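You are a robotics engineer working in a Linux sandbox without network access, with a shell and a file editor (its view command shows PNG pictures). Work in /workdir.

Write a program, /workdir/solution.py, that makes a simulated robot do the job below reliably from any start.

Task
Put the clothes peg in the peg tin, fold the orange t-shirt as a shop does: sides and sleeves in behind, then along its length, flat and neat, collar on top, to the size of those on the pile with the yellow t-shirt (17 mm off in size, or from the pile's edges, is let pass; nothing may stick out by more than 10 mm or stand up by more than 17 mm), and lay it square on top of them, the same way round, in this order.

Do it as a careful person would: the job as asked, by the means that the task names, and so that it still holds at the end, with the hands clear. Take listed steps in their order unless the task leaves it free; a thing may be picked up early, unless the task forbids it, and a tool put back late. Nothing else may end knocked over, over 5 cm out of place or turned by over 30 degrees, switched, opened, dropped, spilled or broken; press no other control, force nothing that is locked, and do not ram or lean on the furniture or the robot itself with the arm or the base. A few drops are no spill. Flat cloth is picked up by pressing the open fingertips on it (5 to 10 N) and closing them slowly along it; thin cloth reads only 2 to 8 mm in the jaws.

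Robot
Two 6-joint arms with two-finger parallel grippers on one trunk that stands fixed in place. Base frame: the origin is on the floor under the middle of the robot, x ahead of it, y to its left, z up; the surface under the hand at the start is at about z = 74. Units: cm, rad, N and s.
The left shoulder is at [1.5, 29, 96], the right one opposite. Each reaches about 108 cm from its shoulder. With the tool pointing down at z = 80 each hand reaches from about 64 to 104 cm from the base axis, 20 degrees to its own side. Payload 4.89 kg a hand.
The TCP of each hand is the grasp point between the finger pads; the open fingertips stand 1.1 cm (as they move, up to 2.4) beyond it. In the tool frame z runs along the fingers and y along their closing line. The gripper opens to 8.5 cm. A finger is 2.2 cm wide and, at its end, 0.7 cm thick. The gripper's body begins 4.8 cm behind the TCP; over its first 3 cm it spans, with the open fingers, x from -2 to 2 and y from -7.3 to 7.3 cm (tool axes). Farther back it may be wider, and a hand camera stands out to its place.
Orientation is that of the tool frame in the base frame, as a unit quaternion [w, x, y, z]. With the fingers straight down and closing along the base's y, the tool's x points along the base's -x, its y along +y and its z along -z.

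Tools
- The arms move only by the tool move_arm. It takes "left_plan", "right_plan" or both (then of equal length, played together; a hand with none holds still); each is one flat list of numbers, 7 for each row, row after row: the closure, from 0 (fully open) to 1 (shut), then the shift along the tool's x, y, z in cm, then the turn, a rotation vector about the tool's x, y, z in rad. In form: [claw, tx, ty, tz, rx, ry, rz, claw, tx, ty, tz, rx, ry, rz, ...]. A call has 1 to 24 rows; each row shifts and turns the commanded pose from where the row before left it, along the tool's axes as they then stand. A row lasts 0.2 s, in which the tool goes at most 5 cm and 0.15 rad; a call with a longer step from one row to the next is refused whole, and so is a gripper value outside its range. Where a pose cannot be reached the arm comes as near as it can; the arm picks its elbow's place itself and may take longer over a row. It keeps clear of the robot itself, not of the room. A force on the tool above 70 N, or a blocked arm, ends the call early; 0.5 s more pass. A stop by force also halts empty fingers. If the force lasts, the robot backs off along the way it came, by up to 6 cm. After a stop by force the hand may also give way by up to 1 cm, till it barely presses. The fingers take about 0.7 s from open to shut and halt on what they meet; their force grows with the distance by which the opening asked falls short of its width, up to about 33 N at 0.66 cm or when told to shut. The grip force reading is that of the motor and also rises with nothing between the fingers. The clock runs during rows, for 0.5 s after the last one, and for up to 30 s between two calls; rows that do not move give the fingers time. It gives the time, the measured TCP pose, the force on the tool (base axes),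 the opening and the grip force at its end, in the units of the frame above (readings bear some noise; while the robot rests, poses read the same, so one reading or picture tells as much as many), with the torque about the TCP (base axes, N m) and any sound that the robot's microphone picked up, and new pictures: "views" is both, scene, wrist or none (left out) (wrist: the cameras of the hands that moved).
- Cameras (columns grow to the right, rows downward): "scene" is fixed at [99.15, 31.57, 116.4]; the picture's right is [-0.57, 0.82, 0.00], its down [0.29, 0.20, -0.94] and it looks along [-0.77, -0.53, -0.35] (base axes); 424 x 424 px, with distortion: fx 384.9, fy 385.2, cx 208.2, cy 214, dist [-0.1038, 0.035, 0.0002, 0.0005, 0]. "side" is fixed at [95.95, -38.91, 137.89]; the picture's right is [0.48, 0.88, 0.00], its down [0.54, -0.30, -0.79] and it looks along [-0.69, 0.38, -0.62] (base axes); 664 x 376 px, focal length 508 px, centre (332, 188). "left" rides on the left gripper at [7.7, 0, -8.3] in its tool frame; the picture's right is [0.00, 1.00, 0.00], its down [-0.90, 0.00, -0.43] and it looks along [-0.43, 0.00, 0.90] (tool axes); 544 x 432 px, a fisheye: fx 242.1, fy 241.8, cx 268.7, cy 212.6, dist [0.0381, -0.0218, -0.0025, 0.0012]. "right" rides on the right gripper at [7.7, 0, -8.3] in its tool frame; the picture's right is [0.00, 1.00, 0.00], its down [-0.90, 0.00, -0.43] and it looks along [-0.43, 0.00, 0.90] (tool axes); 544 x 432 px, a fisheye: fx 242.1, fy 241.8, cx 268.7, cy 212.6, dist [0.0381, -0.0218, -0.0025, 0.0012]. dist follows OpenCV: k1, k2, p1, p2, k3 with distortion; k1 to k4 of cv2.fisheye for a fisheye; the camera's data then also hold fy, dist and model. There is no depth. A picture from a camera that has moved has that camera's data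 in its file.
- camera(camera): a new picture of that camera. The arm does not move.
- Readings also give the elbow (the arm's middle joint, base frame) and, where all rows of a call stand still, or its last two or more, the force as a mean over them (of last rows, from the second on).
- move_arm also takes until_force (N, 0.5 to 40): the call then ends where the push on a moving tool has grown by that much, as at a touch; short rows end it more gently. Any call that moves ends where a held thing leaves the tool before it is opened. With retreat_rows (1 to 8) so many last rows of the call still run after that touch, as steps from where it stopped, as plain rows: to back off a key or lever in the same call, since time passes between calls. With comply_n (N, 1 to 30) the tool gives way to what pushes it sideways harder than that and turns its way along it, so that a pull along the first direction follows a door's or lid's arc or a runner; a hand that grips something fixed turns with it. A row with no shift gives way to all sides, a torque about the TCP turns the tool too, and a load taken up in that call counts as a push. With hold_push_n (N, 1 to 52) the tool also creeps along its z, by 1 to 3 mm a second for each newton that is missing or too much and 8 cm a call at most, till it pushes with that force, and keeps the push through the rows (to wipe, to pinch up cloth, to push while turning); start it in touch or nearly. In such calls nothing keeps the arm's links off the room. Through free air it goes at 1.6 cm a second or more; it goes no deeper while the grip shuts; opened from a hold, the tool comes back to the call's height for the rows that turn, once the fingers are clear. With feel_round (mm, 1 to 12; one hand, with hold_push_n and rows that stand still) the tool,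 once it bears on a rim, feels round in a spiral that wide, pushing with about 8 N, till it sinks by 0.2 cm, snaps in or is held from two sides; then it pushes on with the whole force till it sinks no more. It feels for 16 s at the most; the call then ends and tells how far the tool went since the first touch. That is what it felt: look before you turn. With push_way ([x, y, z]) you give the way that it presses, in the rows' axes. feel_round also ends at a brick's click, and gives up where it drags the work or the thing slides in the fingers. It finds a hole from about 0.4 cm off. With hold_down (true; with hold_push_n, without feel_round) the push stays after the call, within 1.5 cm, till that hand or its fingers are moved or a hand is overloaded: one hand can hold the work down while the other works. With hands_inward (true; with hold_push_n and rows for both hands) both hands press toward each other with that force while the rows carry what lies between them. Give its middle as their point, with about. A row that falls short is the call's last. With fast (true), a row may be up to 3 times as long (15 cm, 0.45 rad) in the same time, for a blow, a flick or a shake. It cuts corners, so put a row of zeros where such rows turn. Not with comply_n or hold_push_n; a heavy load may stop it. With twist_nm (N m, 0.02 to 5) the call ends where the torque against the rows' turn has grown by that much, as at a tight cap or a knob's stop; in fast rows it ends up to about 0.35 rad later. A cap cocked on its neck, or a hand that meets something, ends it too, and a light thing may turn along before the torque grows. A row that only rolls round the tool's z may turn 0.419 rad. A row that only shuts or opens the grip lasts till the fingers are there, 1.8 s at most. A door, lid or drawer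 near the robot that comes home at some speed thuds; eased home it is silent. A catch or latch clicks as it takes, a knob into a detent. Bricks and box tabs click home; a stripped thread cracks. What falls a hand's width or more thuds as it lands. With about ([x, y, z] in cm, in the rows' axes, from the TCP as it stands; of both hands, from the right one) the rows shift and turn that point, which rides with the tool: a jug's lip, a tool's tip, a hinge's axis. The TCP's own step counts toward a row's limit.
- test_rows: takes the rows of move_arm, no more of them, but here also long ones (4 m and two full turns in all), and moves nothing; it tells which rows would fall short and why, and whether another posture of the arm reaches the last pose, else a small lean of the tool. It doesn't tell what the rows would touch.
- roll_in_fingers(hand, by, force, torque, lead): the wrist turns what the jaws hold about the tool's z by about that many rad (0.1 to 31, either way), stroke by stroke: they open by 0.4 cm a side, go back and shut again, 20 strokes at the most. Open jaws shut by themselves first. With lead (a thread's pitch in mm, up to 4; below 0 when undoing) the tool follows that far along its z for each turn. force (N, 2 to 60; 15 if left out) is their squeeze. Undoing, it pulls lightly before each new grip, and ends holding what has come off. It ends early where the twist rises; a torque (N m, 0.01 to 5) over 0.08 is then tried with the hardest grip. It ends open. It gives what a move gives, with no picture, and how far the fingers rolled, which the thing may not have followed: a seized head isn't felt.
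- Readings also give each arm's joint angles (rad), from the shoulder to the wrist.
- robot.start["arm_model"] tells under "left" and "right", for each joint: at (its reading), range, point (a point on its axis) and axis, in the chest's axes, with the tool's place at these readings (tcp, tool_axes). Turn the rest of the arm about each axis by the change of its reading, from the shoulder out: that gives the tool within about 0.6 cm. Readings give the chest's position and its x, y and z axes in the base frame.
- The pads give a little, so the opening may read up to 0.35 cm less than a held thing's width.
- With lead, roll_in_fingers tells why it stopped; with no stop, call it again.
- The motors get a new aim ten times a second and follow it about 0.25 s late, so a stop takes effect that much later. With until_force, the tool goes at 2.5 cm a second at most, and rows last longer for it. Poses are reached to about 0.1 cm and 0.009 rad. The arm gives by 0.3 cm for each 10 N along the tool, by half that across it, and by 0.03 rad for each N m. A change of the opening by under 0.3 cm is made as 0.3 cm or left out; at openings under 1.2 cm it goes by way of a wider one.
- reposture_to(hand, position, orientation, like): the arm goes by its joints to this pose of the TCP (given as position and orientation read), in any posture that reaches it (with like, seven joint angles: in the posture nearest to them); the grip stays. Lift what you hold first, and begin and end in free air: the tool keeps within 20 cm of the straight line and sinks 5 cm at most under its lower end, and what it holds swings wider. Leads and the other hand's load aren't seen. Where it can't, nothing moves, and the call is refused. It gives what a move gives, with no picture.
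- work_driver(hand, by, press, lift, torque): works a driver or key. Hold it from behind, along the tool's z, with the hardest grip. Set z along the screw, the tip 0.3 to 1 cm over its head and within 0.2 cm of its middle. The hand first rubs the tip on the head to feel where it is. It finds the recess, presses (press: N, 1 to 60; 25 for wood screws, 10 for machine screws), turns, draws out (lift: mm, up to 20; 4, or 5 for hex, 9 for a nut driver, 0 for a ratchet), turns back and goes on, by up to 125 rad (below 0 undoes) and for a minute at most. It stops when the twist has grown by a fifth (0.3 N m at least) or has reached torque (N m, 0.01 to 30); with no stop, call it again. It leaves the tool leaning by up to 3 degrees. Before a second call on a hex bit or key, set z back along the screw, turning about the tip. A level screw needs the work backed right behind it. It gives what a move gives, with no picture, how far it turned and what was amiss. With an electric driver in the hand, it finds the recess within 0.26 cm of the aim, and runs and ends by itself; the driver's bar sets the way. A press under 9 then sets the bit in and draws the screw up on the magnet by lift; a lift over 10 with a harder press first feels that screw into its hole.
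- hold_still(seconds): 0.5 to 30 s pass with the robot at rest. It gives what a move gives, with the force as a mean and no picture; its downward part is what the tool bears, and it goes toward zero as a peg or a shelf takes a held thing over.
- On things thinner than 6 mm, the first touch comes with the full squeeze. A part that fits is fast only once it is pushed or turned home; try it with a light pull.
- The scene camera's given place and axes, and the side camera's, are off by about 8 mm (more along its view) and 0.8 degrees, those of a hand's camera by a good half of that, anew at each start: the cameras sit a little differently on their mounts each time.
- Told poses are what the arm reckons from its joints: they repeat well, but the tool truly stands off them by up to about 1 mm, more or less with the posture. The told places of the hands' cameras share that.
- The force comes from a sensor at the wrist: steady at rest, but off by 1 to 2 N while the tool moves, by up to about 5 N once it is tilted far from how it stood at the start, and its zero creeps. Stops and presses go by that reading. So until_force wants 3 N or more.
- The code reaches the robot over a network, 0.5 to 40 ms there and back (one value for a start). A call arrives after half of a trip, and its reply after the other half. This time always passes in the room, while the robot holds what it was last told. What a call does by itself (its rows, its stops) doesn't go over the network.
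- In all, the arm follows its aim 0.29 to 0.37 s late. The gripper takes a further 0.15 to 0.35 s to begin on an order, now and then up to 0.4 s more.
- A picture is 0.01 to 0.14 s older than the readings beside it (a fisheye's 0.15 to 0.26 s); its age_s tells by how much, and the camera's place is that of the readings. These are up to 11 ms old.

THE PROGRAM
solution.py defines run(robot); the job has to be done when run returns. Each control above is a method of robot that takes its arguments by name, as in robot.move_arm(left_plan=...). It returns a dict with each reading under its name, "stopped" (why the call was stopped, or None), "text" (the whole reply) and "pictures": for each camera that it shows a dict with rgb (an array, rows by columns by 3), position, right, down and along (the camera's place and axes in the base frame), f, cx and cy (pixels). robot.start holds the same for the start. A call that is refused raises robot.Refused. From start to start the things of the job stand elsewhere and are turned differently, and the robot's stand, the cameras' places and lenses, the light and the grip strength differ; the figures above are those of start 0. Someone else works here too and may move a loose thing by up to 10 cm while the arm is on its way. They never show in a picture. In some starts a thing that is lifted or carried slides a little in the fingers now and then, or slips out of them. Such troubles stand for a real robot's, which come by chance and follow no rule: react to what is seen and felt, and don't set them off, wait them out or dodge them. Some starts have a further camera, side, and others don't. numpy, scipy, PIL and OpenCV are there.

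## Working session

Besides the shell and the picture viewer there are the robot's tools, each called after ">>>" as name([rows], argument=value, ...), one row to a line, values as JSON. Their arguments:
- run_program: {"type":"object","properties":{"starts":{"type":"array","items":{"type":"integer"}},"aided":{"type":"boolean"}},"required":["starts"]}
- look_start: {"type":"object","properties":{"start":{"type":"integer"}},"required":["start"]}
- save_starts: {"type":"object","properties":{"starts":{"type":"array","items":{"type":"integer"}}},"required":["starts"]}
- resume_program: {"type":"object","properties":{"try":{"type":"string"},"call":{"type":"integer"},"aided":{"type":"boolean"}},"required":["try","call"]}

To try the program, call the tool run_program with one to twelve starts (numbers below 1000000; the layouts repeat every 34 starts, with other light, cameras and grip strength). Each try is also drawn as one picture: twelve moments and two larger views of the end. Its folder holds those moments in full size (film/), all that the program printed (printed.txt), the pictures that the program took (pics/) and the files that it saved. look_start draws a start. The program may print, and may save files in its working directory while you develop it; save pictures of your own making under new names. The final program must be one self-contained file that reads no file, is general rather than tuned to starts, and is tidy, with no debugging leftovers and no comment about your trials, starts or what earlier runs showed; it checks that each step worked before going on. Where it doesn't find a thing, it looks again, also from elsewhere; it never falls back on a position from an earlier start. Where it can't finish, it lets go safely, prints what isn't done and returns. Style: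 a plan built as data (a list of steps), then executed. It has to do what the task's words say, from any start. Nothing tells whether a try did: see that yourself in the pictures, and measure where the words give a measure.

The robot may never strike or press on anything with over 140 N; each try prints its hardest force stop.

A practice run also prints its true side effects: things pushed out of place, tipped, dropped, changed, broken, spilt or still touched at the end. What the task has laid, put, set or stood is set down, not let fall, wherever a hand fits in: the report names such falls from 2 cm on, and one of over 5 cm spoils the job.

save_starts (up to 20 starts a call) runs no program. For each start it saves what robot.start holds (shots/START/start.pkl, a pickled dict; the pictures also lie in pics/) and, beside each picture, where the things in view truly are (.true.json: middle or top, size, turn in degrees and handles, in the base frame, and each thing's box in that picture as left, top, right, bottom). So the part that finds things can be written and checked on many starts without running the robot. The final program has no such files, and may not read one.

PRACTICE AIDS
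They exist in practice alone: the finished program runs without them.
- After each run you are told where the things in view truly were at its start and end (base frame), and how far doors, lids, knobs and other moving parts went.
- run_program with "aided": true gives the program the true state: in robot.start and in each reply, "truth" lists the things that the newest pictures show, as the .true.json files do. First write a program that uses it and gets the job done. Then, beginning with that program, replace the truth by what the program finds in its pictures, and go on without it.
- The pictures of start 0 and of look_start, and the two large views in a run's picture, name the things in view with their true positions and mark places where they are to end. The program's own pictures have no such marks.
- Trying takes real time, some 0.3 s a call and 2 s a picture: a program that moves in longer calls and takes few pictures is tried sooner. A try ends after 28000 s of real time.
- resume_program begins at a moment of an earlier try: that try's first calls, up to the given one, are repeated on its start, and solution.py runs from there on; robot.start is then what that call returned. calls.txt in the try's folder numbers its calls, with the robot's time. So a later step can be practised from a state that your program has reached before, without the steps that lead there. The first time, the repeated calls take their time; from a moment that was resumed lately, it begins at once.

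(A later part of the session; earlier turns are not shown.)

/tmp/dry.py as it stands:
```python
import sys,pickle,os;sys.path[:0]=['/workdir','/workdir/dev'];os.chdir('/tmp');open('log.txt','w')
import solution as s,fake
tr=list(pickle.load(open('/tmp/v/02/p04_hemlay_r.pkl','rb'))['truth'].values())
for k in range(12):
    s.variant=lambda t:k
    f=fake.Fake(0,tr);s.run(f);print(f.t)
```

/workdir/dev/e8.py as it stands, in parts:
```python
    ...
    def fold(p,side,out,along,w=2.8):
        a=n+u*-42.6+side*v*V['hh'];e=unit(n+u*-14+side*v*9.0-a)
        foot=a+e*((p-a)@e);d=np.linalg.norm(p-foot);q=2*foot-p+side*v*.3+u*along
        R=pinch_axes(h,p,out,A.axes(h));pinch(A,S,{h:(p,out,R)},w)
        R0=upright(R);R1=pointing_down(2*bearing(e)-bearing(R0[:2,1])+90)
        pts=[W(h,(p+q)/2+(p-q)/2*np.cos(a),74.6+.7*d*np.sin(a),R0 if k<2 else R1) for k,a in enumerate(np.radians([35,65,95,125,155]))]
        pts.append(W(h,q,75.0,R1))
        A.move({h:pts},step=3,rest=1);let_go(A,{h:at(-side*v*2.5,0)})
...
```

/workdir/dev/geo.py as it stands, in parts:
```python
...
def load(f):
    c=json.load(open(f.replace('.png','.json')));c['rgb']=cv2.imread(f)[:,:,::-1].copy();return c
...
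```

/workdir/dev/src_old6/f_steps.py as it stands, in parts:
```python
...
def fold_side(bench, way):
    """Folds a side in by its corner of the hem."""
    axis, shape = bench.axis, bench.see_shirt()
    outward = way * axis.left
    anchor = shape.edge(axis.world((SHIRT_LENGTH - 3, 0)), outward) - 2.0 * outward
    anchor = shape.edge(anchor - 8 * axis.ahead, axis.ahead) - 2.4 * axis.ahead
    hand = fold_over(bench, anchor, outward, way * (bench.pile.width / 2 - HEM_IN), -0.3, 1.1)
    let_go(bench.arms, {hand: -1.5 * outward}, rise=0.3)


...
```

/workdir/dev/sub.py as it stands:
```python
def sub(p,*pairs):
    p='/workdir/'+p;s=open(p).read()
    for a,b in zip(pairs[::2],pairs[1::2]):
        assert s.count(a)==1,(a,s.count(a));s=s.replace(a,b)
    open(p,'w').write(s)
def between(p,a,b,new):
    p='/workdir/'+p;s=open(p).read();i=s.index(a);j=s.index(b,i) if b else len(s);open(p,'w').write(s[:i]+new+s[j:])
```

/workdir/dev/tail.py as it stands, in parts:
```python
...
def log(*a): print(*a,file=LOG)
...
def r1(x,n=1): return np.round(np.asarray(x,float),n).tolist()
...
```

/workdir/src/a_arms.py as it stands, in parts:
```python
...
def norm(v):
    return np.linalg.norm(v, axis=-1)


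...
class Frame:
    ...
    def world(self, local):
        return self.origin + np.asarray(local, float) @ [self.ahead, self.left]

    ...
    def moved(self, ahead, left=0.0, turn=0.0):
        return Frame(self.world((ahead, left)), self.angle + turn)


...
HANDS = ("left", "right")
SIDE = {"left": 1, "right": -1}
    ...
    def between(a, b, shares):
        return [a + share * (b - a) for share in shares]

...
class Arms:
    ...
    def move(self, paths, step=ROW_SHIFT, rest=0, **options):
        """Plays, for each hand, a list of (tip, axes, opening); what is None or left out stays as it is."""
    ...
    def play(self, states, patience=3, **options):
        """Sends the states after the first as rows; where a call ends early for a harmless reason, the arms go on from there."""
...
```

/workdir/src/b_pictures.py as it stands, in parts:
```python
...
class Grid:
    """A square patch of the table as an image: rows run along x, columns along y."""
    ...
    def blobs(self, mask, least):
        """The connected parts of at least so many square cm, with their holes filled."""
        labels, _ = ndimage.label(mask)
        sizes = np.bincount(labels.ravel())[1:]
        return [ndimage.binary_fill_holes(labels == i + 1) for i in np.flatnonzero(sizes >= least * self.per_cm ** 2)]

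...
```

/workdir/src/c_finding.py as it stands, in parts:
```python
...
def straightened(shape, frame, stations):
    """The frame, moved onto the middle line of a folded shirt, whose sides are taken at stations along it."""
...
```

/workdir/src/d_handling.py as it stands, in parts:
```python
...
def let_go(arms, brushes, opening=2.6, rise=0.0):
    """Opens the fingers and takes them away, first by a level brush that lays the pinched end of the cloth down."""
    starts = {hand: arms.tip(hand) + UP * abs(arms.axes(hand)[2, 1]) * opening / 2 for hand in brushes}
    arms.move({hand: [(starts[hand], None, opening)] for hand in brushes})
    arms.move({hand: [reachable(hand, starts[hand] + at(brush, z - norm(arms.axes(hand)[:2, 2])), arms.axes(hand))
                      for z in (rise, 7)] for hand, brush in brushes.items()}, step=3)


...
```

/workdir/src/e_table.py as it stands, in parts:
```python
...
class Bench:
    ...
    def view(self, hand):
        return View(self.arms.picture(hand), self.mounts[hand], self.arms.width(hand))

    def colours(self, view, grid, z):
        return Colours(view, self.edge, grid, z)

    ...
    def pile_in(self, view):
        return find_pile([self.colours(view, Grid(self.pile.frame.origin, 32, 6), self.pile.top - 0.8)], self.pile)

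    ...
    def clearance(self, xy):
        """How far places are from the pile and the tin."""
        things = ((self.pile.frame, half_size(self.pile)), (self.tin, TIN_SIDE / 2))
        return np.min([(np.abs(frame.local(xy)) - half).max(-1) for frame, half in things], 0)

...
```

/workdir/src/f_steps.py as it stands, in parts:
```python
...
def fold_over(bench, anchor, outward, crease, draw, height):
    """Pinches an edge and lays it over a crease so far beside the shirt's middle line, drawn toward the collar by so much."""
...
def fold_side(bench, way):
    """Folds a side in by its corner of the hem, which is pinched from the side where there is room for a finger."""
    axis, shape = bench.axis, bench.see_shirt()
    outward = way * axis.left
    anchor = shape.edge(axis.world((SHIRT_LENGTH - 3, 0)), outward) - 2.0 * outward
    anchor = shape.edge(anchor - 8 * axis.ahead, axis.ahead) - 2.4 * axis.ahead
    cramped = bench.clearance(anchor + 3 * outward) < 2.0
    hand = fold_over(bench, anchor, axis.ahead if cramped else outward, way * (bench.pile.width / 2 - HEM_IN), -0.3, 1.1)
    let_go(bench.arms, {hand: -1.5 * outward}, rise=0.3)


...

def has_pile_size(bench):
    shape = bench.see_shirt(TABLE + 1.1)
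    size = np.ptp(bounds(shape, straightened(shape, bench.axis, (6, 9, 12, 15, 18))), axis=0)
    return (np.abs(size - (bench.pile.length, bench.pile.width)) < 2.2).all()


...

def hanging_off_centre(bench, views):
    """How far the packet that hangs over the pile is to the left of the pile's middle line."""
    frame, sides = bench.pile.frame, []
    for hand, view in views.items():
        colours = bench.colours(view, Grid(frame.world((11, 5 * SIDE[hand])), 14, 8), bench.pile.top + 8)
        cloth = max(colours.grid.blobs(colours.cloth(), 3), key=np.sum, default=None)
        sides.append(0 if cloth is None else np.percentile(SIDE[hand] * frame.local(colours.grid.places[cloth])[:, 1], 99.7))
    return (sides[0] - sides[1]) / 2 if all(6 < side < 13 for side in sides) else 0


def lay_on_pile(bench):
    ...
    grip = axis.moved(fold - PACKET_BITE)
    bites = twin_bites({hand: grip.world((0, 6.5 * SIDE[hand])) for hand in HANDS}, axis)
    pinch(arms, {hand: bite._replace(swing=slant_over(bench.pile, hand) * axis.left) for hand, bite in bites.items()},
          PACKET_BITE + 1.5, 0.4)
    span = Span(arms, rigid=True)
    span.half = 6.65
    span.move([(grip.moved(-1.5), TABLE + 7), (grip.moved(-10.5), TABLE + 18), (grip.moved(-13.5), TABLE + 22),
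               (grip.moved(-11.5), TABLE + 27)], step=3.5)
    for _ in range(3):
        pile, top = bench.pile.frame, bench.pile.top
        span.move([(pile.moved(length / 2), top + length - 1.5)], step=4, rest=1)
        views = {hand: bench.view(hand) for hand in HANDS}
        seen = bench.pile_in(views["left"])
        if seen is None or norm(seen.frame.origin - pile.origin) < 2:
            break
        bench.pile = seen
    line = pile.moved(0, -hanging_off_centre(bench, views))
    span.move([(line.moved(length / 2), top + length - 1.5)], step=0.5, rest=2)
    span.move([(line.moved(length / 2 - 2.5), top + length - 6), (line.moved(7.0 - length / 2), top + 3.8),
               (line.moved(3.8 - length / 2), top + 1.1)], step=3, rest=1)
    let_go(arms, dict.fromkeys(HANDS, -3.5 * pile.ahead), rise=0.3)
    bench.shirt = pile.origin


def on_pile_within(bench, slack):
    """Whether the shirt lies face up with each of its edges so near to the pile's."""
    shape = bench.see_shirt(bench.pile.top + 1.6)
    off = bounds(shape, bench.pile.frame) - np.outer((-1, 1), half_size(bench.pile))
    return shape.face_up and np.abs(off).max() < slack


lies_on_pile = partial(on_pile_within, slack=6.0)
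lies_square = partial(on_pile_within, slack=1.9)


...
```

```bash
cd /workdir && diff <(sed -n '/^def lay_on_pile/,/^def on_pile/p' runs/052_start525/solution.py) <(sed -n '/^def lay_on_pile/,/^def on_pile/p' src/f_steps.py); for r in 052_start525 053_start559 052_start535 053_start569 053_start544; do echo $r; sed -n '/== 9/,/== 10/p' runs/$r/log.txt | cut -c1-220 | head -24; done; cat src/a_arms.py | sed -n 150,289p
```

```text
21c21,22
<         seen = bench.pile_in(bench.view("left"))
---
>         views = {hand: bench.view(hand) for hand in HANDS}
>         seen = bench.pile_in(views["left"])
25,26c26,29
<     span.move([(pile.moved(length / 2 - 2.5), top + length - 6), (pile.moved(7.0 - length / 2), top + 3.8),
<                (pile.moved(3.8 - length / 2), top + 1.1)], step=3, rest=1)
---
>     line = pile.moved(0, -hanging_off_centre(bench, views))
>     span.move([(line.moved(length / 2), top + length - 1.5)], step=0.5, rest=2)
>     span.move([(line.moved(length / 2 - 2.5), top + length - 6), (line.moved(7.0 - length / 2), top + 3.8),
>                (line.moved(3.8 - length / 2), top + 1.1)], step=3, rest=1)
052_start525
== 9 lay the shirt on the pile
[142] 290.1s lay_on_pile
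   pic p27_lay_on_pile_r
   see_shirt -> S([65.3, -24.7],350)
   straightened -> F([57.4, -29.7],32.6)
  [144] 292.8s pinch {l:B([67.6, -15.7],out33) r:B([74.6, -26.7],out33)} 5.00 0.40
     easiest_axes -> {l:yaw-57,lean0 r:yaw123,lean16}
       l:z74.9 w0.68 r:z74.9 w0.68 T[[56.7,-29.4,74.4],[57.2,-29.1,75.1],[62.2,-19.0,75.7],[68.0,-29.1,74.9]] n[56.5,-30.7,74.2] top78.3 o0.23
   pic p28_lay_on_pile_l
   find_pile -> None
  [153] 316.2s let_go {l:[-3.43, -0.69] r:[-3.43, -0.69]}
       l:z85.9 w2.6 r:z86.1 w2.6 T[[90.5,25.0,78.4],[90.6,18.0,78.8],[87.1,25.0,79.2],[87.3,16.6,81.2]] n[93.8,21.6,78.3] top82.0 o0.27
 pic p29__l
 see_shirt -> S([82.7, 20.9],386,UP)
 on_pile_within -> True
== 10 have the shirt lie flat and square
053_start559
== 9 lay the shirt on the pile
[157] 309.6s lay_on_pile
   pic p29_lay_on_pile_r
   see_shirt -> S([64.1, -27.9],349)
   straightened -> F([56.7, -32.2],30.0)
  [159] 312.1s pinch {l:B([66.6, -18.9],out31) r:B([73.3, -30.1],out31)} 5.00 0.40
     easiest_axes -> {l:yaw-59,lean0 r:yaw121,lean16}
TXT 162 stopped in row 8 (left hand): the force on the tool changed [0.0, 0.8, 3.6][-0.1, 1.1, 0.3][68.6, -17.63, 77.33][75.32, -28.59, 77.37]
       l:z75.2 w0.91 r:z74.9 w0.72 T[[55.3,-32.7,74.2],[58.3,-33.7,74.5],[62.7,-21.7,75.7],[69.3,-30.8,74.8]] n[57.0,-34.1,74.1] top78.1 o0.22
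   pic p30_lay_on_pile_l
   pic p31_lay_on_pile_r
   find_pile -> P(F([82.7, 21.9],10.7),[21.8, 17.4, 77.9])
HANG [8.7, 8.4]
   hanging_off_centre -> 0.10
  [172] 338.4s let_go {l:[-3.45, -0.6] r:[-3.45, -0.6]}
       l:z86.0 w2.64 r:z86.2 w2.56 T[[89.7,25.0,78.8],[90.5,21.5,79.3],[79.5,26.8,79.1],[82.0,16.5,79.7]] n[91.7,21.9,79.4] top81.8 o0.25
 pic p32__l
 see_shirt -> S([81.1, 21.2],363,UP)
 on_pile_within -> True
== 10 have the shirt lie flat and square
052_start535
== 9 lay the shirt on the pile
[175] 344.4s lay_on_pile
   pic p31_lay_on_pile_r
   see_shirt -> S([63.0, 0.7],350)
   straightened -> F([54.6, 0.5],1.0)
  [177] 347.2s pinch {l:B([69.9, 7.2],out-1) r:B([69.7, -5.8],out-1)} 5.00 0.40
     easiest_axes -> {l:yaw-91,lean4 r:yaw89,lean24}
TXT 180 stopped in row 8 (left hand): the force on the tool changed [-0.1, 0.1, 3.7][1.0, -0.4, 2.7][72.32, 7.26, 77.5][72.28, -5.95, 77.45]
       l:z75.5 w0.67 r:z75.3 w0.96 T[[51.8,2.1,73.6],[53.7,1.0,74.7],[65.4,4.0,76.0],[66.4,-2.7,74.9]] n[53.7,-0.2,74.1] top78.1 o0.22
   pic p32_lay_on_pile_l
   find_pile -> None
  [187] 371.1s let_go {l:[-3.28, 1.23] r:[-3.28, 1.23]}
       l:z86.1 w2.59 r:z86.0 w2.55 T[[96.2,31.4,78.7],[90.7,23.3,79.0],[86.2,29.5,78.8],[86.0,25.2,80.8]] n[93.4,23.5,78.3] top82.7 o0.27
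 pic p33__l
 see_shirt -> S([84.0, 28.3],388,UP)
 on_pile_within -> True
== 10 have the shirt lie flat and square
053_start569
== 9 lay the shirt on the pile
[145] 280.4s lay_on_pile
   pic p27_lay_on_pile_r
   see_shirt -> S([61.4, -1.7],391)
   straightened -> F([52.5, -1.5],-1.7)
  [147] 282.9s pinch {l:B([68.6, 4.6],out-1) r:B([68.3, -8.4],out-1)} 5.00 0.40
     easiest_axes -> {l:yaw-91,lean4 r:yaw89,lean24}
TXT 150 stopped in row 8 (left hand): the force on the tool changed [-0.1, 0.8, 3.7][0.4, 1.4, 0.1][71.01, 4.73, 77.33][70.53, -8.68, 77.2]
       l:z75.2 w0.72 r:z74.9 w0.68 T[[51.0,-0.4,74.2],[51.3,-4.0,74.0],[63.1,1.6,75.3],[60.8,-4.9,75.0]] n[51.6,-2.5,74.0] top77.5 o0.23
   pic p28_lay_on_pile_l
   pic p29_lay_on_pile_r
   find_pile -> P(F([84.7, 29.5],-21.3),[21.8, 17.8, 77.9])
HANG [9.6, 10.3]
   hanging_off_centre -> -0.35
  [160] 308.7s let_go {l:[-3.24, 1.32] r:[-3.24, 1.32]}
       l:z86.0 w2.6 r:z86.1 w2.64 T[[92.0,31.0,78.6],[88.1,24.4,79.0],[84.9,34.2,79.6],[87.8,27.6,80.0]] n[93.4,26.1,78.3] top81.9 o0.28
 pic p30__l
 see_shirt -> S([83.7, 30.8],394,UP)
 on_pile_within -> True
== 10 have the shirt lie flat and square
053_start544
== 9 lay the shirt on the pile
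[147] 285.3s lay_on_pile
   pic p32_lay_on_pile_r
   see_shirt -> S([53.5, -33.7],337)
   straightened -> F([45.6, -36.8],20.5)
  [149] 287.9s pinch {l:B([58.4, -25.9],out16) r:B([62.0, -38.4],out16)} 5.00 0.40
     easiest_axes -> {l:yaw-74,lean0 r:yaw106,lean0}
TXT 152 stopped in row 8 (left hand): the force on the tool changed [-0.4, 0.2, 4.2][0.6, 0.4, 0.3][60.98, -25.27, 77.55][64.46, -37.76, 77.5]
       l:z75.5 w0.81 r:z74.5 w0.41 T[[42.9,-35.7,74.3],[45.4,-38.2,74.4],[53.2,-28.2,76.0],[58.0,-37.1,74.7]] n[44.6,-38.0,74.2] top78.1 o0.22
   pic p33_lay_on_pile_l
   pic p34_lay_on_pile_r
   find_pile -> None
HANG [8.3, 10.4]
   hanging_off_centre -> -1.09
  [165] 317.8s let_go {l:[-3.17, -1.49] r:[-3.17, -1.49]}
       l:z86.0 w2.55 r:z86.0 w2.55 T[[78.2,12.0,78.6],[79.7,6.6,78.4],[72.5,9.0,79.6],[77.5,4.2,81.0]] n[85.0,7.4,78.3] top82.6 o0.27
 pic p35__l
 see_shirt -> S([74.8, 4.4],376,UP)
 on_pile_within -> True
== 10 have the shirt lie flat and square
    inward = SIDE[hand] * np.cross(out, UP)
    link = unit(SIDE[hand] * np.cross(inward, axes[..., 2]))
    inner = wrist - WRIST_LINK * link
    forearm_end = inner - WRIST_OFFSET * inward
    chord = forearm_end - SHOULDER[hand]
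    foot = np.minimum((UPPER_ARM ** 2 - FOREARM ** 2) / norm(chord) + norm(chord), 2 * UPPER_ARM)[..., None] / 2
    elbow = SHOULDER[hand] + foot * unit(chord) + np.sqrt(UPPER_ARM ** 2 - foot ** 2) * SIDE[hand] * np.cross(inward, unit(chord))
    balls = [tip + axes @ CAMERA, *between(tip, wrist, (0.11, 0.3, 0.45, 0.64, 0.83)), *between(wrist, inner, (0, 0.5, 1)),
             *between(inner, forearm_end, (0.5, 1)), *between(forearm_end, elbow, (0.2, 0.4, 0.6, 0.8, 1)),
             *between(elbow + WRIST_OFFSET * inward, SHOULDER[hand] + WRIST_OFFSET * inward, np.linspace(0, 1, 6))]
    roll = np.arctan2(-(link * axes[..., 1]).sum(-1), -(link * axes[..., 0]).sum(-1))
    room = np.min([norm((wrist - shoulder)[..., :2]) for shoulder in SHOULDER.values()], 0)
    return Posture(UPPER_ARM + FOREARM - norm(chord), np.degrees(roll), room, np.stack(balls, -2))


def gap(first, second):
    """The clear distance between two arms, given by their balls."""
    return (norm(first[..., :, None, :] - second[..., None, :, :]) - BALL_RADII[:, None] - BALL_RADII).min((-1, -2))


def strain(hand, xy, closing=None):
    """About how many tens of degrees the hand has to lean to work at places; to pinch it leans only across its closing line."""
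    spokes = xy - SHOULDER[hand][:2]
    gain = 6.0 if closing is None else 1.0 + 3.3 * np.abs(spokes @ across(closing)) / norm(spokes)
    cramp = np.maximum(0, 42 - norm(spokes)) / 6 + np.maximum(0, 40 - norm(xy - SHOULDER[OTHER[hand]][:2])) / 4
    return np.maximum(0, norm(spokes) - 88) / gain + cramp


def reachable(hand, tip, axes, stiff=None, give=3):
    """The pose with the tool leaned as little as it takes to keep the arm from stretching or cramping.

    It is loath to lean along a stiff direction. Where no lean will do, the tip stays short by up to give."""
    outward = outward_of(hand, tip)
    if stiff is None:
        tried = leaned(axes, sorted(range(74, -75, -2), key=abs), outward)
    else:
        tried = swung(axes, SWINGS[np.argsort(norm(SWINGS) ** 2 + 12 * (SWINGS @ stiff) ** 2)])
    for short in range(give + 1):
        place = tip - at(short * outward, 0)
        arm = posture(hand, place, tried)
        fine = tried[(arm.spare >= 1.8) & (arm.room >= 33)]
        if len(fine):
            return place + UP * norm(fine[0][:2, 2]), fine[0]
    raise Trouble(f"the {hand} hand does not reach {np.round(tip)}")


class Arms:
    """Moves the fingertips of one or both hands through points of the base frame."""

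    def __init__(self, robot):
        self.robot = robot
        self.reading = robot.start
        self.aim = {hand: self.measured(hand) for hand in HANDS}
        self.opening = {hand: self.width(hand) if self.width(hand) > 1.4 else 0.0 for hand in HANDS}

    def measured(self, hand):
        w, x, y, z = self.reading[hand + "_orientation"]
        axes = Rotation.from_quat([x, y, z, w]).as_matrix()
        return np.array(self.reading[hand + "_position"]) + FINGER_TIP * axes[:, 2], axes

    def tip(self, hand):
        return self.aim[hand][0]

    def axes(self, hand):
        return self.aim[hand][1]

    def width(self, hand):
        return self.reading[hand + "_gripper_width"]

    def holds(self, hand):
        return self.opening[hand] == 0 and self.width(hand) >= HELD

    def force(self, hand):
        return np.array(self.reading.get(hand + "_mean force", self.reading[hand + "_force"]))

    def move(self, paths, step=ROW_SHIFT, rest=0, **options):
        """Plays, for each hand, a list of (tip, axes, opening); what is None or left out stays as it is."""
        states = {hand: [(*self.aim[hand], self.opening[hand])] for hand in paths}
        for points in zip(*paths.values()):
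            legs = {}
            for hand, point in zip(paths, points):
                start = states[hand][-1]
                goal = [old if new is None else new for old, new in zip(start, (*point, None, None, None))]
                legs[hand] = (start, goal, Rotation.from_matrix(start[1].T @ goal[1]).as_rotvec())
            count = int(np.ceil(max(max((norm(b[0] - a[0]) + FINGER_TIP * norm(turn[:2])) / step, norm(turn) / ROW_TURN, 1)
                                    for a, b, turn in legs.values())))
            for hand, (a, b, turn) in legs.items():
                states[hand] += [(a[0] + s * (b[0] - a[0]), a[1] @ turned(s * turn), a[2] + s * (b[2] - a[2]))
                                 for s in np.arange(1, count + 1) / count]
        self.play({hand: chain + chain[-1:] * rest for hand, chain in states.items()}, **options)

    def play(self, states, patience=3, **options):
        """Sends the states after the first as rows; where a call ends early for a harmless reason, the arms go on from there."""
        done = min(ROWS_PER_CALL, *(len(chain) - 1 for chain in states.values()))
        plans = {hand + "_plan": [float(v) for a, b in zip(chain, chain[1:done + 1]) for v in self.row(a, b)]
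                 for hand, chain in states.items()}
        try:
            self.reading = self.robot.move_arm(**plans, **options)
        except self.robot.Refused as refusal:
            raise Trouble(f"a move was refused: {refusal}")
        stopped = self.reading["stopped"]
        early = re.search(r"(stopped in|out of reach).*?row (\d+)", self.reading["text"])
        if early:
            done, patience = min(done, int(early[2])), patience - 1
        for hand, chain in states.items():
            self.aim[hand], self.opening[hand] = self.measured(hand) if stopped or early else chain[done][:2], chain[done][2]
        if stopped and "until_force" in options:
            return
        nothing_lost = all(self.opening[hand] > 0 or self.holds(hand) for hand in states)
        if stopped and not ("left the tool" in stopped and nothing_lost):
            raise Trouble(f"a move ended early: {stopped}")
        if patience < 0 or any(norm(self.tip(hand) - chain[done][0]) > 5 for hand, chain in states.items()):
            raise Trouble("the arms do not get where they should")
        later = {hand: chain[done + 1:] for hand, chain in states.items()}
        if any(later.values()):
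            self.move(later, patience=patience, **options)

    @staticmethod
    def row(a, b):
        shift = (b[0] - FINGER_TIP * b[1][:, 2]) - (a[0] - FINGER_TIP * a[1][:, 2])
        closure = np.clip(1 - b[2] / FULL_OPENING, 0, 1)
        return [closure, *(a[1].T @ shift), *Rotation.from_matrix(a[1].T @ b[1]).as_rotvec()]

    def travel(self, goals, **options):
        """Takes hands through free air to (tip, axes, opening), rolling the way that their wrists allow."""
        paths = {}
        for hand, (tip, axes, *opening) in goals.items():
            here, there = self.aim[hand], (tip, axes)
            roll = posture(hand, *there).roll - posture(hand, *here).roll
            turn = wrap(yaw_of(axes) - yaw_of(here[1]))
            turn += 360 * round((roll - turn) / 360)
            middle = (here[0] + tip) / 2
            middle[2] = max(middle[2], min(max(here[0][2], tip[2]), TABLE + 17))
            slant = (here[1][:2, 2] + axes[:2, 2]) / 2
            halfway = leaned(pointing_down(yaw_of(here[1]) + turn / 2), np.degrees(np.arcsin(norm(slant))), unit(slant))
            paths[hand] = [(*reachable(hand, middle, halfway), *opening), there]
        self.move(paths, **options)

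    def picture(self, hand):
        return self.robot.camera(camera=hand)["pictures"][hand]
```

```bash
cd /workdir && python3 dev/corr.py 051 052 053 2>&1 | cut -c1-200; python3 - <<'E'
import json,glob,collections
c=collections.Counter()
for f in glob.glob('/workdir/shots/*/pics/*.true.json'):
    for t in json.load(open(f))['things']:
        if t['name'].startswith('folded'): c[t['name'],tuple(t['size'])]+=1
print(c)
E
```

```text
051 304 reach [23.3 22.7] [22.  21.2] strip [7.5 8.4] neck -0.7 -1.5 -0.7 final [9.5 8.2] w 17.7 (+1.7) W [16.8 17.3 17.1 16. ] mid [0.8 0.8 0.5 0.6]
051 322 reach [20.4 24.2] [19.6 21. ] strip [9.  8.1] neck -0.3 0.6 1.7 final [9.9 9.4] w 19.4 (+2.3) W [18.4 19.1 19.2 18.8] mid [0.3 0.3 0.3 0.4]
051 332 reach [21. 24.] [19.3 20.6] strip [7.6 8. ] neck -0.2 -0.6 -1.0 final [8.9 9.6] w 18.5 (+2.8) W [15.1 16.5 18.3 18.3] mid [-0.3 -0.5 -0.3 -0.3]
051 340 reach [19.9 24.7] [18.6 21.9] strip [9.  8.3] neck -0.4 -0.4 0.4 final [10.3  8.3] w 18.7 (+1.3) W [17.1 17.2 18.2 17.5] mid [0.2 0.7 1.1 1.4]
051 455 reach [19.  22.5] [18.9 20.2] strip [7.6 8.3] neck -0.2 0.3 0.5 final [9.8 8.9] w 18.7 (+2.8) W [16.5 17.9 18.2 17.7] mid [-0.5  0.1  0.4  0.4]
051 457 reach [23.8 24.8] [21.5 22. ] strip [6.6 8.9] neck -1.6 -4.7 -1.4 final [9.7 7.2] w 16.9 (+1.4) W [14.  16.4 14.8 13.6] mid [0.2 1.  1.4 0.9]
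051 459 reach [23.7 24.5] [21.4 22. ] strip [6.9 8.4] neck -0.4 -2.5 -2.2 final [8.8 8.4] w 17.2 (+1.9) W [15.7 16.3 16.9 15.9] mid [ 0.7  0.3  0.1 -0.4]
051 464 reach [20.6 21.4] [19.6 19.9] strip [7.3 8.6] neck 0.6 -0.3 -0.4 final [7.8 9.5] w 17.3 (+1.4) W [15.7 16.6 17.3 16.9] mid [-1.  -0.8 -0.8 -0.8]
051 467 reach [21.8 23. ] [21.2 20.6] strip [8.6 7.9] neck -0.1 -0.3 0.5 final [9.3 8.5] w 17.8 (+1.4) W [14.9 16.9 17.6 16.8] mid [-0.2  0.4  0.5  0.4]
052 511 reach [24.1 23.1] [21.5 20.6] strip [8.5 8. ] neck -0.5 -0.1 -0.6 final [9.9 9.8] w 19.7 (+3.3) W [16.7 17.6 19.3 19.2] mid [ 1.   0.8  0.2 -0.1]
052 518 reach [24.8 23.5] [22.7 21.7] strip [7.3 8.3] neck -0.2 -1.1 -0.4 final [8.8 8.6] w 17.4 (+1.8) W [16.7 17.1 16.4 15.6] mid [ 0.3  0.   0.  -0.4]
052 519 reach [18.9 22.5] [18.5 21.1] strip [9.8 8.5] neck -0.7 -0.1 -1.5 final [10.1  9.8] w 19.9 (+1.6) W [18.5 19.  19.4 19.7] mid [0.2 0.1 0.  0.2]
052 525 reach [23.9 24. ] [21.9 21.6] strip [8.5 8.1] neck -0.5 -0.4 -1.8 final [ 8.9 10.5] w 19.5 (+2.8) W [16.6 17.2 18.  19.2] mid [ 0.1 -0.2 -0.6 -0.8]
052 526 reach [21.5 24.5] [19.7 21.9] strip [9.8 7.8] neck -0.7 -0.4 -4.1 final [ 9.1 10.5] w 19.6 (+2.0) W [17.7 18.7 19.2 19.4] mid [ 0.1 -0.4 -0.5 -0.7]
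052 527 reach [18.  22.4] [17.8 21.1] strip [9.2 8.2] neck -0.9 -1.0 0.6 final [10.7  7.7] w 18.4 (+1.0) W [15.9 16.9 18.1 18.1] mid [1.  1.  1.4 1.7]
052 529 reach [19.4 24.3] [18.6 22.7] strip [9.4 8.3] neck -0.7 -0.5 -2.2 final [11.6  8.5] w 20.1 (+2.4) W [17.8 18.7 19.6 19.4] mid [1.7 1.6 1.7 1.5]
052 535 reach [24.  22.7] [21.5 21. ] strip [9.4 7.8] neck -0.2 0.0 -2.5 final [ 9.  11.6] w 20.7 (+3.5) W [16.3 17.6 19.7 20.5] mid [-0.9 -1.5 -1.1 -1.3]
052 538 reach [20.7 21.8] [19.1 20.2] strip [8.7 8.4] neck -0.3 -0.8 -0.6 final [10.   9.7] w 19.7 (+2.6) W [17.3 17.7 18.9 19.4] mid [0.5 0.3 0.1 0.1]
052 539 reach [20.8 24.3] [19.  21.3] strip [9.8 8.4] neck 0.1 0.1 -1.4 final [10.1  9.9] w 20.0 (+1.8) W [18.3 18.7 19.5 19.9] mid [ 0.  -0.1  0.1  0.1]
052 542 reach [23.7 24.4] [21.8 21.3] strip [8.3 8.7] neck -0.3 0.0 -2.3 final [ 9.8 10. ] w 19.8 (+2.8) W [17.6 18.8 19.4 19.6] mid [-0.3 -0.2  0.  -0.1]
053 544 reach [24.7 24.5] [21.8 21.8] strip [8.  7.9] neck -0.4 -0.8 0.0 final [11.3  8.4] w 19.7 (+3.8) W [16.  17.5 19.6 19.3] mid [1.6 1.7 1.5 1.5]
053 546 reach [18.8 24.4] [17.  21.7] strip [9.3 8.3] neck -0.4 -1.2 -0.9 final [9.7 9.3] w 19.0 (+1.4) W [17.  16.7 17.8 18. ] mid [-0.5 -0.7 -0.1  0.7]
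053 550 reach [20.4 24.8] [18.3 21.8] strip [9.2 8.4] neck -0.2 -0.6 -0.6 final [10.5 10.3] w 20.8 (+3.3) W [17.3 18.6 19.8 20.6] mid [ 0.2 -0.1  0.   0.1]
053 559 reach [23.8 24.2] [22. 21.] strip [8.6 8.2] neck -0.7 -0.8 -1.1 final [9.  8.8] w 17.8 (+1.0) W [16.6 17.4 17.3 16.8] mid [-0.1  0.2 -0.   0.1]
053 561 reach [19.1 22.8] [19. 21.] strip [9.3 8.3] neck -0.2 -0.1 -3.9 final [ 9.  11.4] w 20.4 (+2.8) W [17.1 18.1 19.2 20.1] mid [ 0.2 -0.3 -0.7 -1.2]
053 565 reach [18.1 23.1] [17.8 21.6] strip [8.5 8.4] neck -0.9 -1.1 -2.1 final [9.5 9.2] w 18.6 (+1.7) W [17.6 17.8 18.5 18.3] mid [0.3 0.2 0.2 0.2]
053 568 reach [24.8 22. ] [22.7 20.4] strip [8.  9.1] neck 0.3 -0.0 1.6 final [10.   9.7] w 19.7 (+2.6) W [15.6 16.6 18.5 19.7] mid [1.1 0.8 0.3 0.1]
053 569 reach [20.6 22.1] [19.1 20.3] strip [9.2 8.5] neck -0.8 -1.0 -0.2 final [10.5  9.2] w 19.7 (+2.0) W [17.3 18.3 19.6 18.8] mid [0.5 0.4 0.6 0.8]
Counter({('folded yellow t-shirt', (18.9, 22.9, 2.1)): 116, ('folded blue t-shirt', (18.9, 22.9, 2.1)): 112})
```

```bash
cd /workdir && python3 - <<'E'
import sys;sys.path.insert(0,'dev')
from sub import *
F='src/f_steps.py'
sub(F,'''    """Folds a side in by its corner of the hem, which is pinched from the side where there is room for a finger."""''','''    """Folds a side in by its corner of the hem."""''',
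'''    cramped = bench.clearance(anchor + 3 * outward) < 2.0
    hand = fold_over(bench, anchor, axis.ahead if cramped else outward, way''','''    hand = fold_over(bench, anchor, outward, way''',
'''straightened(shape, bench.axis, (6, 9, 12, 15, 18))), axis=0)''','''straightened(shape, bench.axis, PACKET_STATIONS)), axis=0)''',
'''straightened(shape, bench.axis, (6, 9, 12, 15, 18))
''','''straightened(shape, bench.axis, PACKET_STATIONS)
''',
'''def has_pile_size(bench):''','''PACKET_STATIONS = 4, 7, 10, 13, 15


def has_pile_size(bench):''')
between(F,'def hanging_off_centre','def lay_on_pile','''def landed_aside(bench):
    """How far the end of the packet that has come down on the pile lies to the left of the pile's middle line."""
    frame, sides = bench.pile.frame, []
    for hand in HANDS:
        grid = Grid(frame.world((7, 5 * SIDE[hand])), 11, 8)
        cloth = max(grid.blobs(bench.colours(bench.view(hand), grid, bench.pile.top + 0.7).cloth(), 20), key=np.sum, default=False)
        local = frame.local(grid.places)
        landed = SIDE[hand] * local[cloth & (local[..., 0] > 2.5), 1]
        sides.append(np.percentile(landed, 99) if len(landed) else 0)
    return (sides[0] - sides[1]) / 2 if all(5 < side < 14 for side in sides) else 0


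''')
between(F,'''    for _ in range(3):
        pile, top = bench.pile.frame''','''    bench.shirt = pile.origin''','''    for _ in range(3):
        pile, top = bench.pile.frame, bench.pile.top
        span.move([(pile.moved(length / 2), top + length - 1.5)], step=4, rest=1)
        seen = bench.pile_in(bench.view("left"))
        if seen is None or norm(seen.frame.origin - pile.origin) < 2:
            break
        bench.pile = seen

    def stations(shift, *points):
        """Points on the way down, along a line that is shifted to the left at the collar, and less so at the fold."""
        line = pile.moved(0, 0.6 * shift, np.degrees(0.8 * shift / length))
        return [(line.moved(ahead), top + height) for ahead, height in points]

    hanging, touching, halfway = (length / 2, length - 1.5), (length / 2 - 2.5, length - 6), (length / 2 - 10.5, length - 13.8)
    shift = 0
    for tries_left in (2, 1, 0):
        span.move(stations(shift, touching, halfway), step=3, rest=1)
        aside = landed_aside(bench)
        if abs(aside) < 0.5 or not tries_left:
            break
        span.move(stations(shift, touching, hanging), step=3)
        shift -= aside
        span.move(stations(shift, hanging), step=0.5, rest=3)
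    span.move(stations(shift, (7.0 - length / 2, 3.8), (3.8 - length / 2, 1.1)), step=3, rest=1)
    let_go(arms, dict.fromkeys(HANDS, -3.5 * pile.ahead), rise=0.3)
''')
E
sed -n 1,60p src/a_arms.py; cat dev/x22.py dev/mk.sh
```

```text
"""Puts the clothes peg in its tin, folds the orange t-shirt as a shop does and lays it on the pile.

Lengths are in cm and in the base frame; angles are in degrees unless said otherwise.
"""
import itertools
import re
from collections import namedtuple
from functools import partial

import cv2
import numpy as np
from scipy import ndimage, optimize
from scipy.spatial.transform import Rotation

TABLE = 74.0
UP = np.array([0.0, 0.0, 1.0])


class Trouble(Exception):
    """A step did not work out."""


class Missed(Trouble):
    """A step did not get hold of the cloth, which lies as it did."""


# ---------------------------------------------------------------- geometry

def norm(v):
    return np.linalg.norm(v, axis=-1)


def unit(v):
    return np.asarray(v, float) / (norm(v)[..., None] + 1e-12)


def heading(degrees):
    return np.array([np.cos(np.radians(degrees)), np.sin(np.radians(degrees))])


def bearing(v):
    return np.degrees(np.arctan2(v[1], v[0]))


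def across(v):
    """The level vector turned a quarter to the left."""
    return np.array([-v[1], v[0]])


def wrap(degrees):
    return (degrees + 180.0) % 360.0 - 180.0


def at(xy, z):
    return np.array([xy[0], xy[1], z], float)


def turned(rotvec):
    return Rotation.from_rotvec(rotvec).as_matrix()

QUIET.append('hanging_off_centre')
_h=hanging_off_centre
def hanging_off_centre(bench,views):
    frame,sides=bench.pile.frame,[]
    for hand,view in views.items():
        colours=bench.colours(view,Grid(frame.world((11,5*SIDE[hand])),14,8),bench.pile.top+8)
        cloth=max(colours.grid.blobs(colours.cloth(),3),key=np.sum,default=None)
        sides.append(0 if cloth is None else np.percentile(SIDE[hand]*frame.local(colours.grid.places[cloth])[:,1],99.7))
    log('HANG',r1(sides));return _h(bench,views)
@guarded
def run(robot):
    PLAN0[2]=PLAN0[2]._replace(remedies=[])
    b=play(robot,most=1);v=variant('x22')%2;log('REDO',v);SPY.stack=[]
    if b.pile_home: return
    if v: b.axis=None
    try: spread_shirt(b);print('respread ok',v)
    except Trouble as t: print('respread',v,t);set_down(b)
cd /workdir; cat src/*.py dev/tail.py "$@" > solution.py; python3 -m py_compile solution.py
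```

```bash
cd /workdir && cat > dev/x23.py <<'E'
def landed_aside(bench):
    frame, sides,ends = bench.pile.frame, [],[]
    for hand in HANDS:
        grid = Grid(frame.world((7, 5 * SIDE[hand])), 11, 8)
        cloth = max(grid.blobs(bench.colours(bench.view(hand), grid, bench.pile.top + 0.7).cloth(), 20), key=np.sum, default=False)
        local = frame.local(grid.places)
        landed = SIDE[hand] * local[cloth & (local[..., 0] > 2.5), 1]
        sides.append(np.percentile(landed, 99) if len(landed) else 0)
        ends.append(local[cloth & (local[..., 0] > 2.5)&(SIDE[hand]*local[...,1]>2),0].max(initial=0))
    log('LANDED',r1(sides),'ends',r1(ends));print('landed',r1(sides),r1(ends))
    return (sides[0] - sides[1]) / 2 if all(5 < side < 14 for side in sides) else 0
@guarded
def run(robot):
    PLAN0[2]=PLAN0[2]._replace(remedies=[])
    play(robot,most=1)
E
sh dev/mk.sh dev/x23.py; cat dev/dry.py | head -50; python3 dev/dry.py 2>&1 | tail -15
```

```text
import os,sys
exec(open('/workdir/dev/mounts.py').read())
os.makedirs('/tmp/dry',exist_ok=True);os.chdir('/tmp/dry');os.system('rm -f log.txt *.pkl')
exec(open('/workdir/dev/tail.py').read())
from fake import Fake
pics,mounts=L('/tmp/cal238.pkl')
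class F(Fake):
    k=0
    def camera(s,camera):
        own=[p for h,p in pics if h==camera];s.k+=1
        return dict(text='',stopped=None,pictures={camera:own[s.k%len(own)]},truth=None)
def shp(P,axis):
    g=Grid(axis.world((20,0)),40,5);m=np.zeros((g.size,)*2,np.uint8)
    cv2.fillPoly(m,[np.int32((axis.world(P)-g.origin)*5)[:,::-1].copy()],1);c=Colours.__new__(Colours);c.grid=g;c.edge=Frame((10,0),0);c.white_or_blue=lambda:m>1;return Shape(c,m>0)
def attempt(f,*a):
    t=time.time()
    try: r=f(*a);print(f.__name__,'ok',r,SPY.last['clock'],round(time.time()-t,1))
    except Exception: print(f.__name__,traceback.format_exc()[-700:])
b=Bench(trace(F(0)))
attempt(survey,b);snapshot(b,1);restore(b,f'state{SPY.n:03d}_1.st')
ax=Frame((42,-15),3)
srch=b.search
b.search=lambda finder,near,what,*a:(b.look('left',near),dict(peg=b.peg).get(what[-3:],False))[1]
find_peg=lambda *p:b.peg
tin_in=lambda b,v:b.tin
attempt(put_peg_in_tin,b)
Bench.see_shirt=lambda s,z=0:(s.look('right',s.shirt,50),S)[1]
S=shp(SHIRT_OUTLINE,ax)
fs=find_shirt;find_shirt=lambda c,n:S
attempt(stretch_out,b,loose_end(S),60);attempt(stretch_out,b,Bite(S.centre,heading(-90),0),-60)
attempt(lay_by_hem,b,shp(SHIRT_OUTLINE,Frame((70,-15),180)),Frame((45,-15),180))
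attempt(spread_shirt,b)
b.axis=ax
for w in(1,-1): attempt(fold_side,b,w)
for w in(1,-1): attempt(fold_sleeve,b,w,1,1.2)
S=shp(mirrored([(0,0),(-1.6,5.5),(0,8.7),(42.6,7.7)]),ax)
attempt(folded_in,b,1,range(5,40,2),2)
attempt(fold_length,b)
S=shp(mirrored([(0,0),(-1.6,5.5),(0,8.7),(20.6,8.7)]),ax)
attempt(has_pile_size,b)
b.see_pile=lambda:0
attempt(lay_on_pile,b)
S=shp(mirrored([(11,0),(11,9),(-11,9)]),b.pile.frame)
attempt(on_pile_within,b,2)
bp=bar_poses
def bar_poses(frame,z,*a,**k):
    ps=bp(frame,z,*a,**k)
    if k.get('stiff') is not None: print('  ',*[(round(np.degrees(np.arctan2(a[:2,2]@frame.ahead,-a[2,2]))),round(np.degrees(np.arcsin(a[:2,2]@frame.left)))) for _,a in ps],end='')
    return ps
for F_ in(Frame((85,18),8),Frame((88,18),-8),Frame((89.9,26),10),Frame((91.8,34.7),-23),Frame((103.5,-7.5),34),Frame((108,11.8),21)):
P(F([76.5, 3.8],26.0),[21.8, 17.7, 77.9])
draw_pile_near ok None 415.1 0.0
   (0, 4) (0, 24)   (0, 4) (0, 24)   (0, 4) (0, 24)   (0, 4) (0, 24)   (0, 4) (0, 24)   (19, 5) (53, 37)   (12, 3) (33, 27)   (9, 4) (27, 23)   (3, 3) (25, 24)   (0, 4) (23, 23)   (0, 4) (13, 24)   (0, 4) (0, 24)   (0, 4) (0, 24)   (0, 4) (0, 24)lay_on_pile ok None 445.8 2.0
put_pile_back ok None 460.5 0.1
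P(F([76.8, 3.8],26.4),[21.8, 17.7, 77.9])
draw_pile_near ok None 471.4 0.0
   (0, -24) (0, -12)   (0, -24) (0, -12)   (0, -24) (0, -12)   (0, -24) (0, -12)   (0, -24) (0, -12)   (0, -24) (7, -12)   (30, -29) (56, -10)   (0, -24) (23, -13)   (0, -24) (13, -12)   (0, -24) (0, -12)   (0, -24) (0, -12)   (0, -24) (0, -12)lay_on_pile ok None 502.1 2.0
put_pile_back ok None 517.8 0.1
P(F([76.3, 3.7],25.5),[21.8, 17.7, 77.9])
draw_pile_near ok None 531.8 0.0
   (0, -12) (0, 4)   (0, -12) (0, 4)   (0, -12) (0, 4)   (0, -12) (0, 4)   (0, -12) (0, 4)   (22, -14) (57, 2)   (0, -12) (20, 4)   (0, -12) (13, 4)   (0, -12) (0, 4)   (0, -12) (0, 4)   (0, -12) (0, 4)lay_on_pile ok None 559.9 1.8
put_pile_back ok None 576.8 0.1
P(F([76.5, 3.6],25.3),[21.8, 17.7, 77.9])
set_down ok None 587.4 0.0
set_down ok None 598.8 0.0
```

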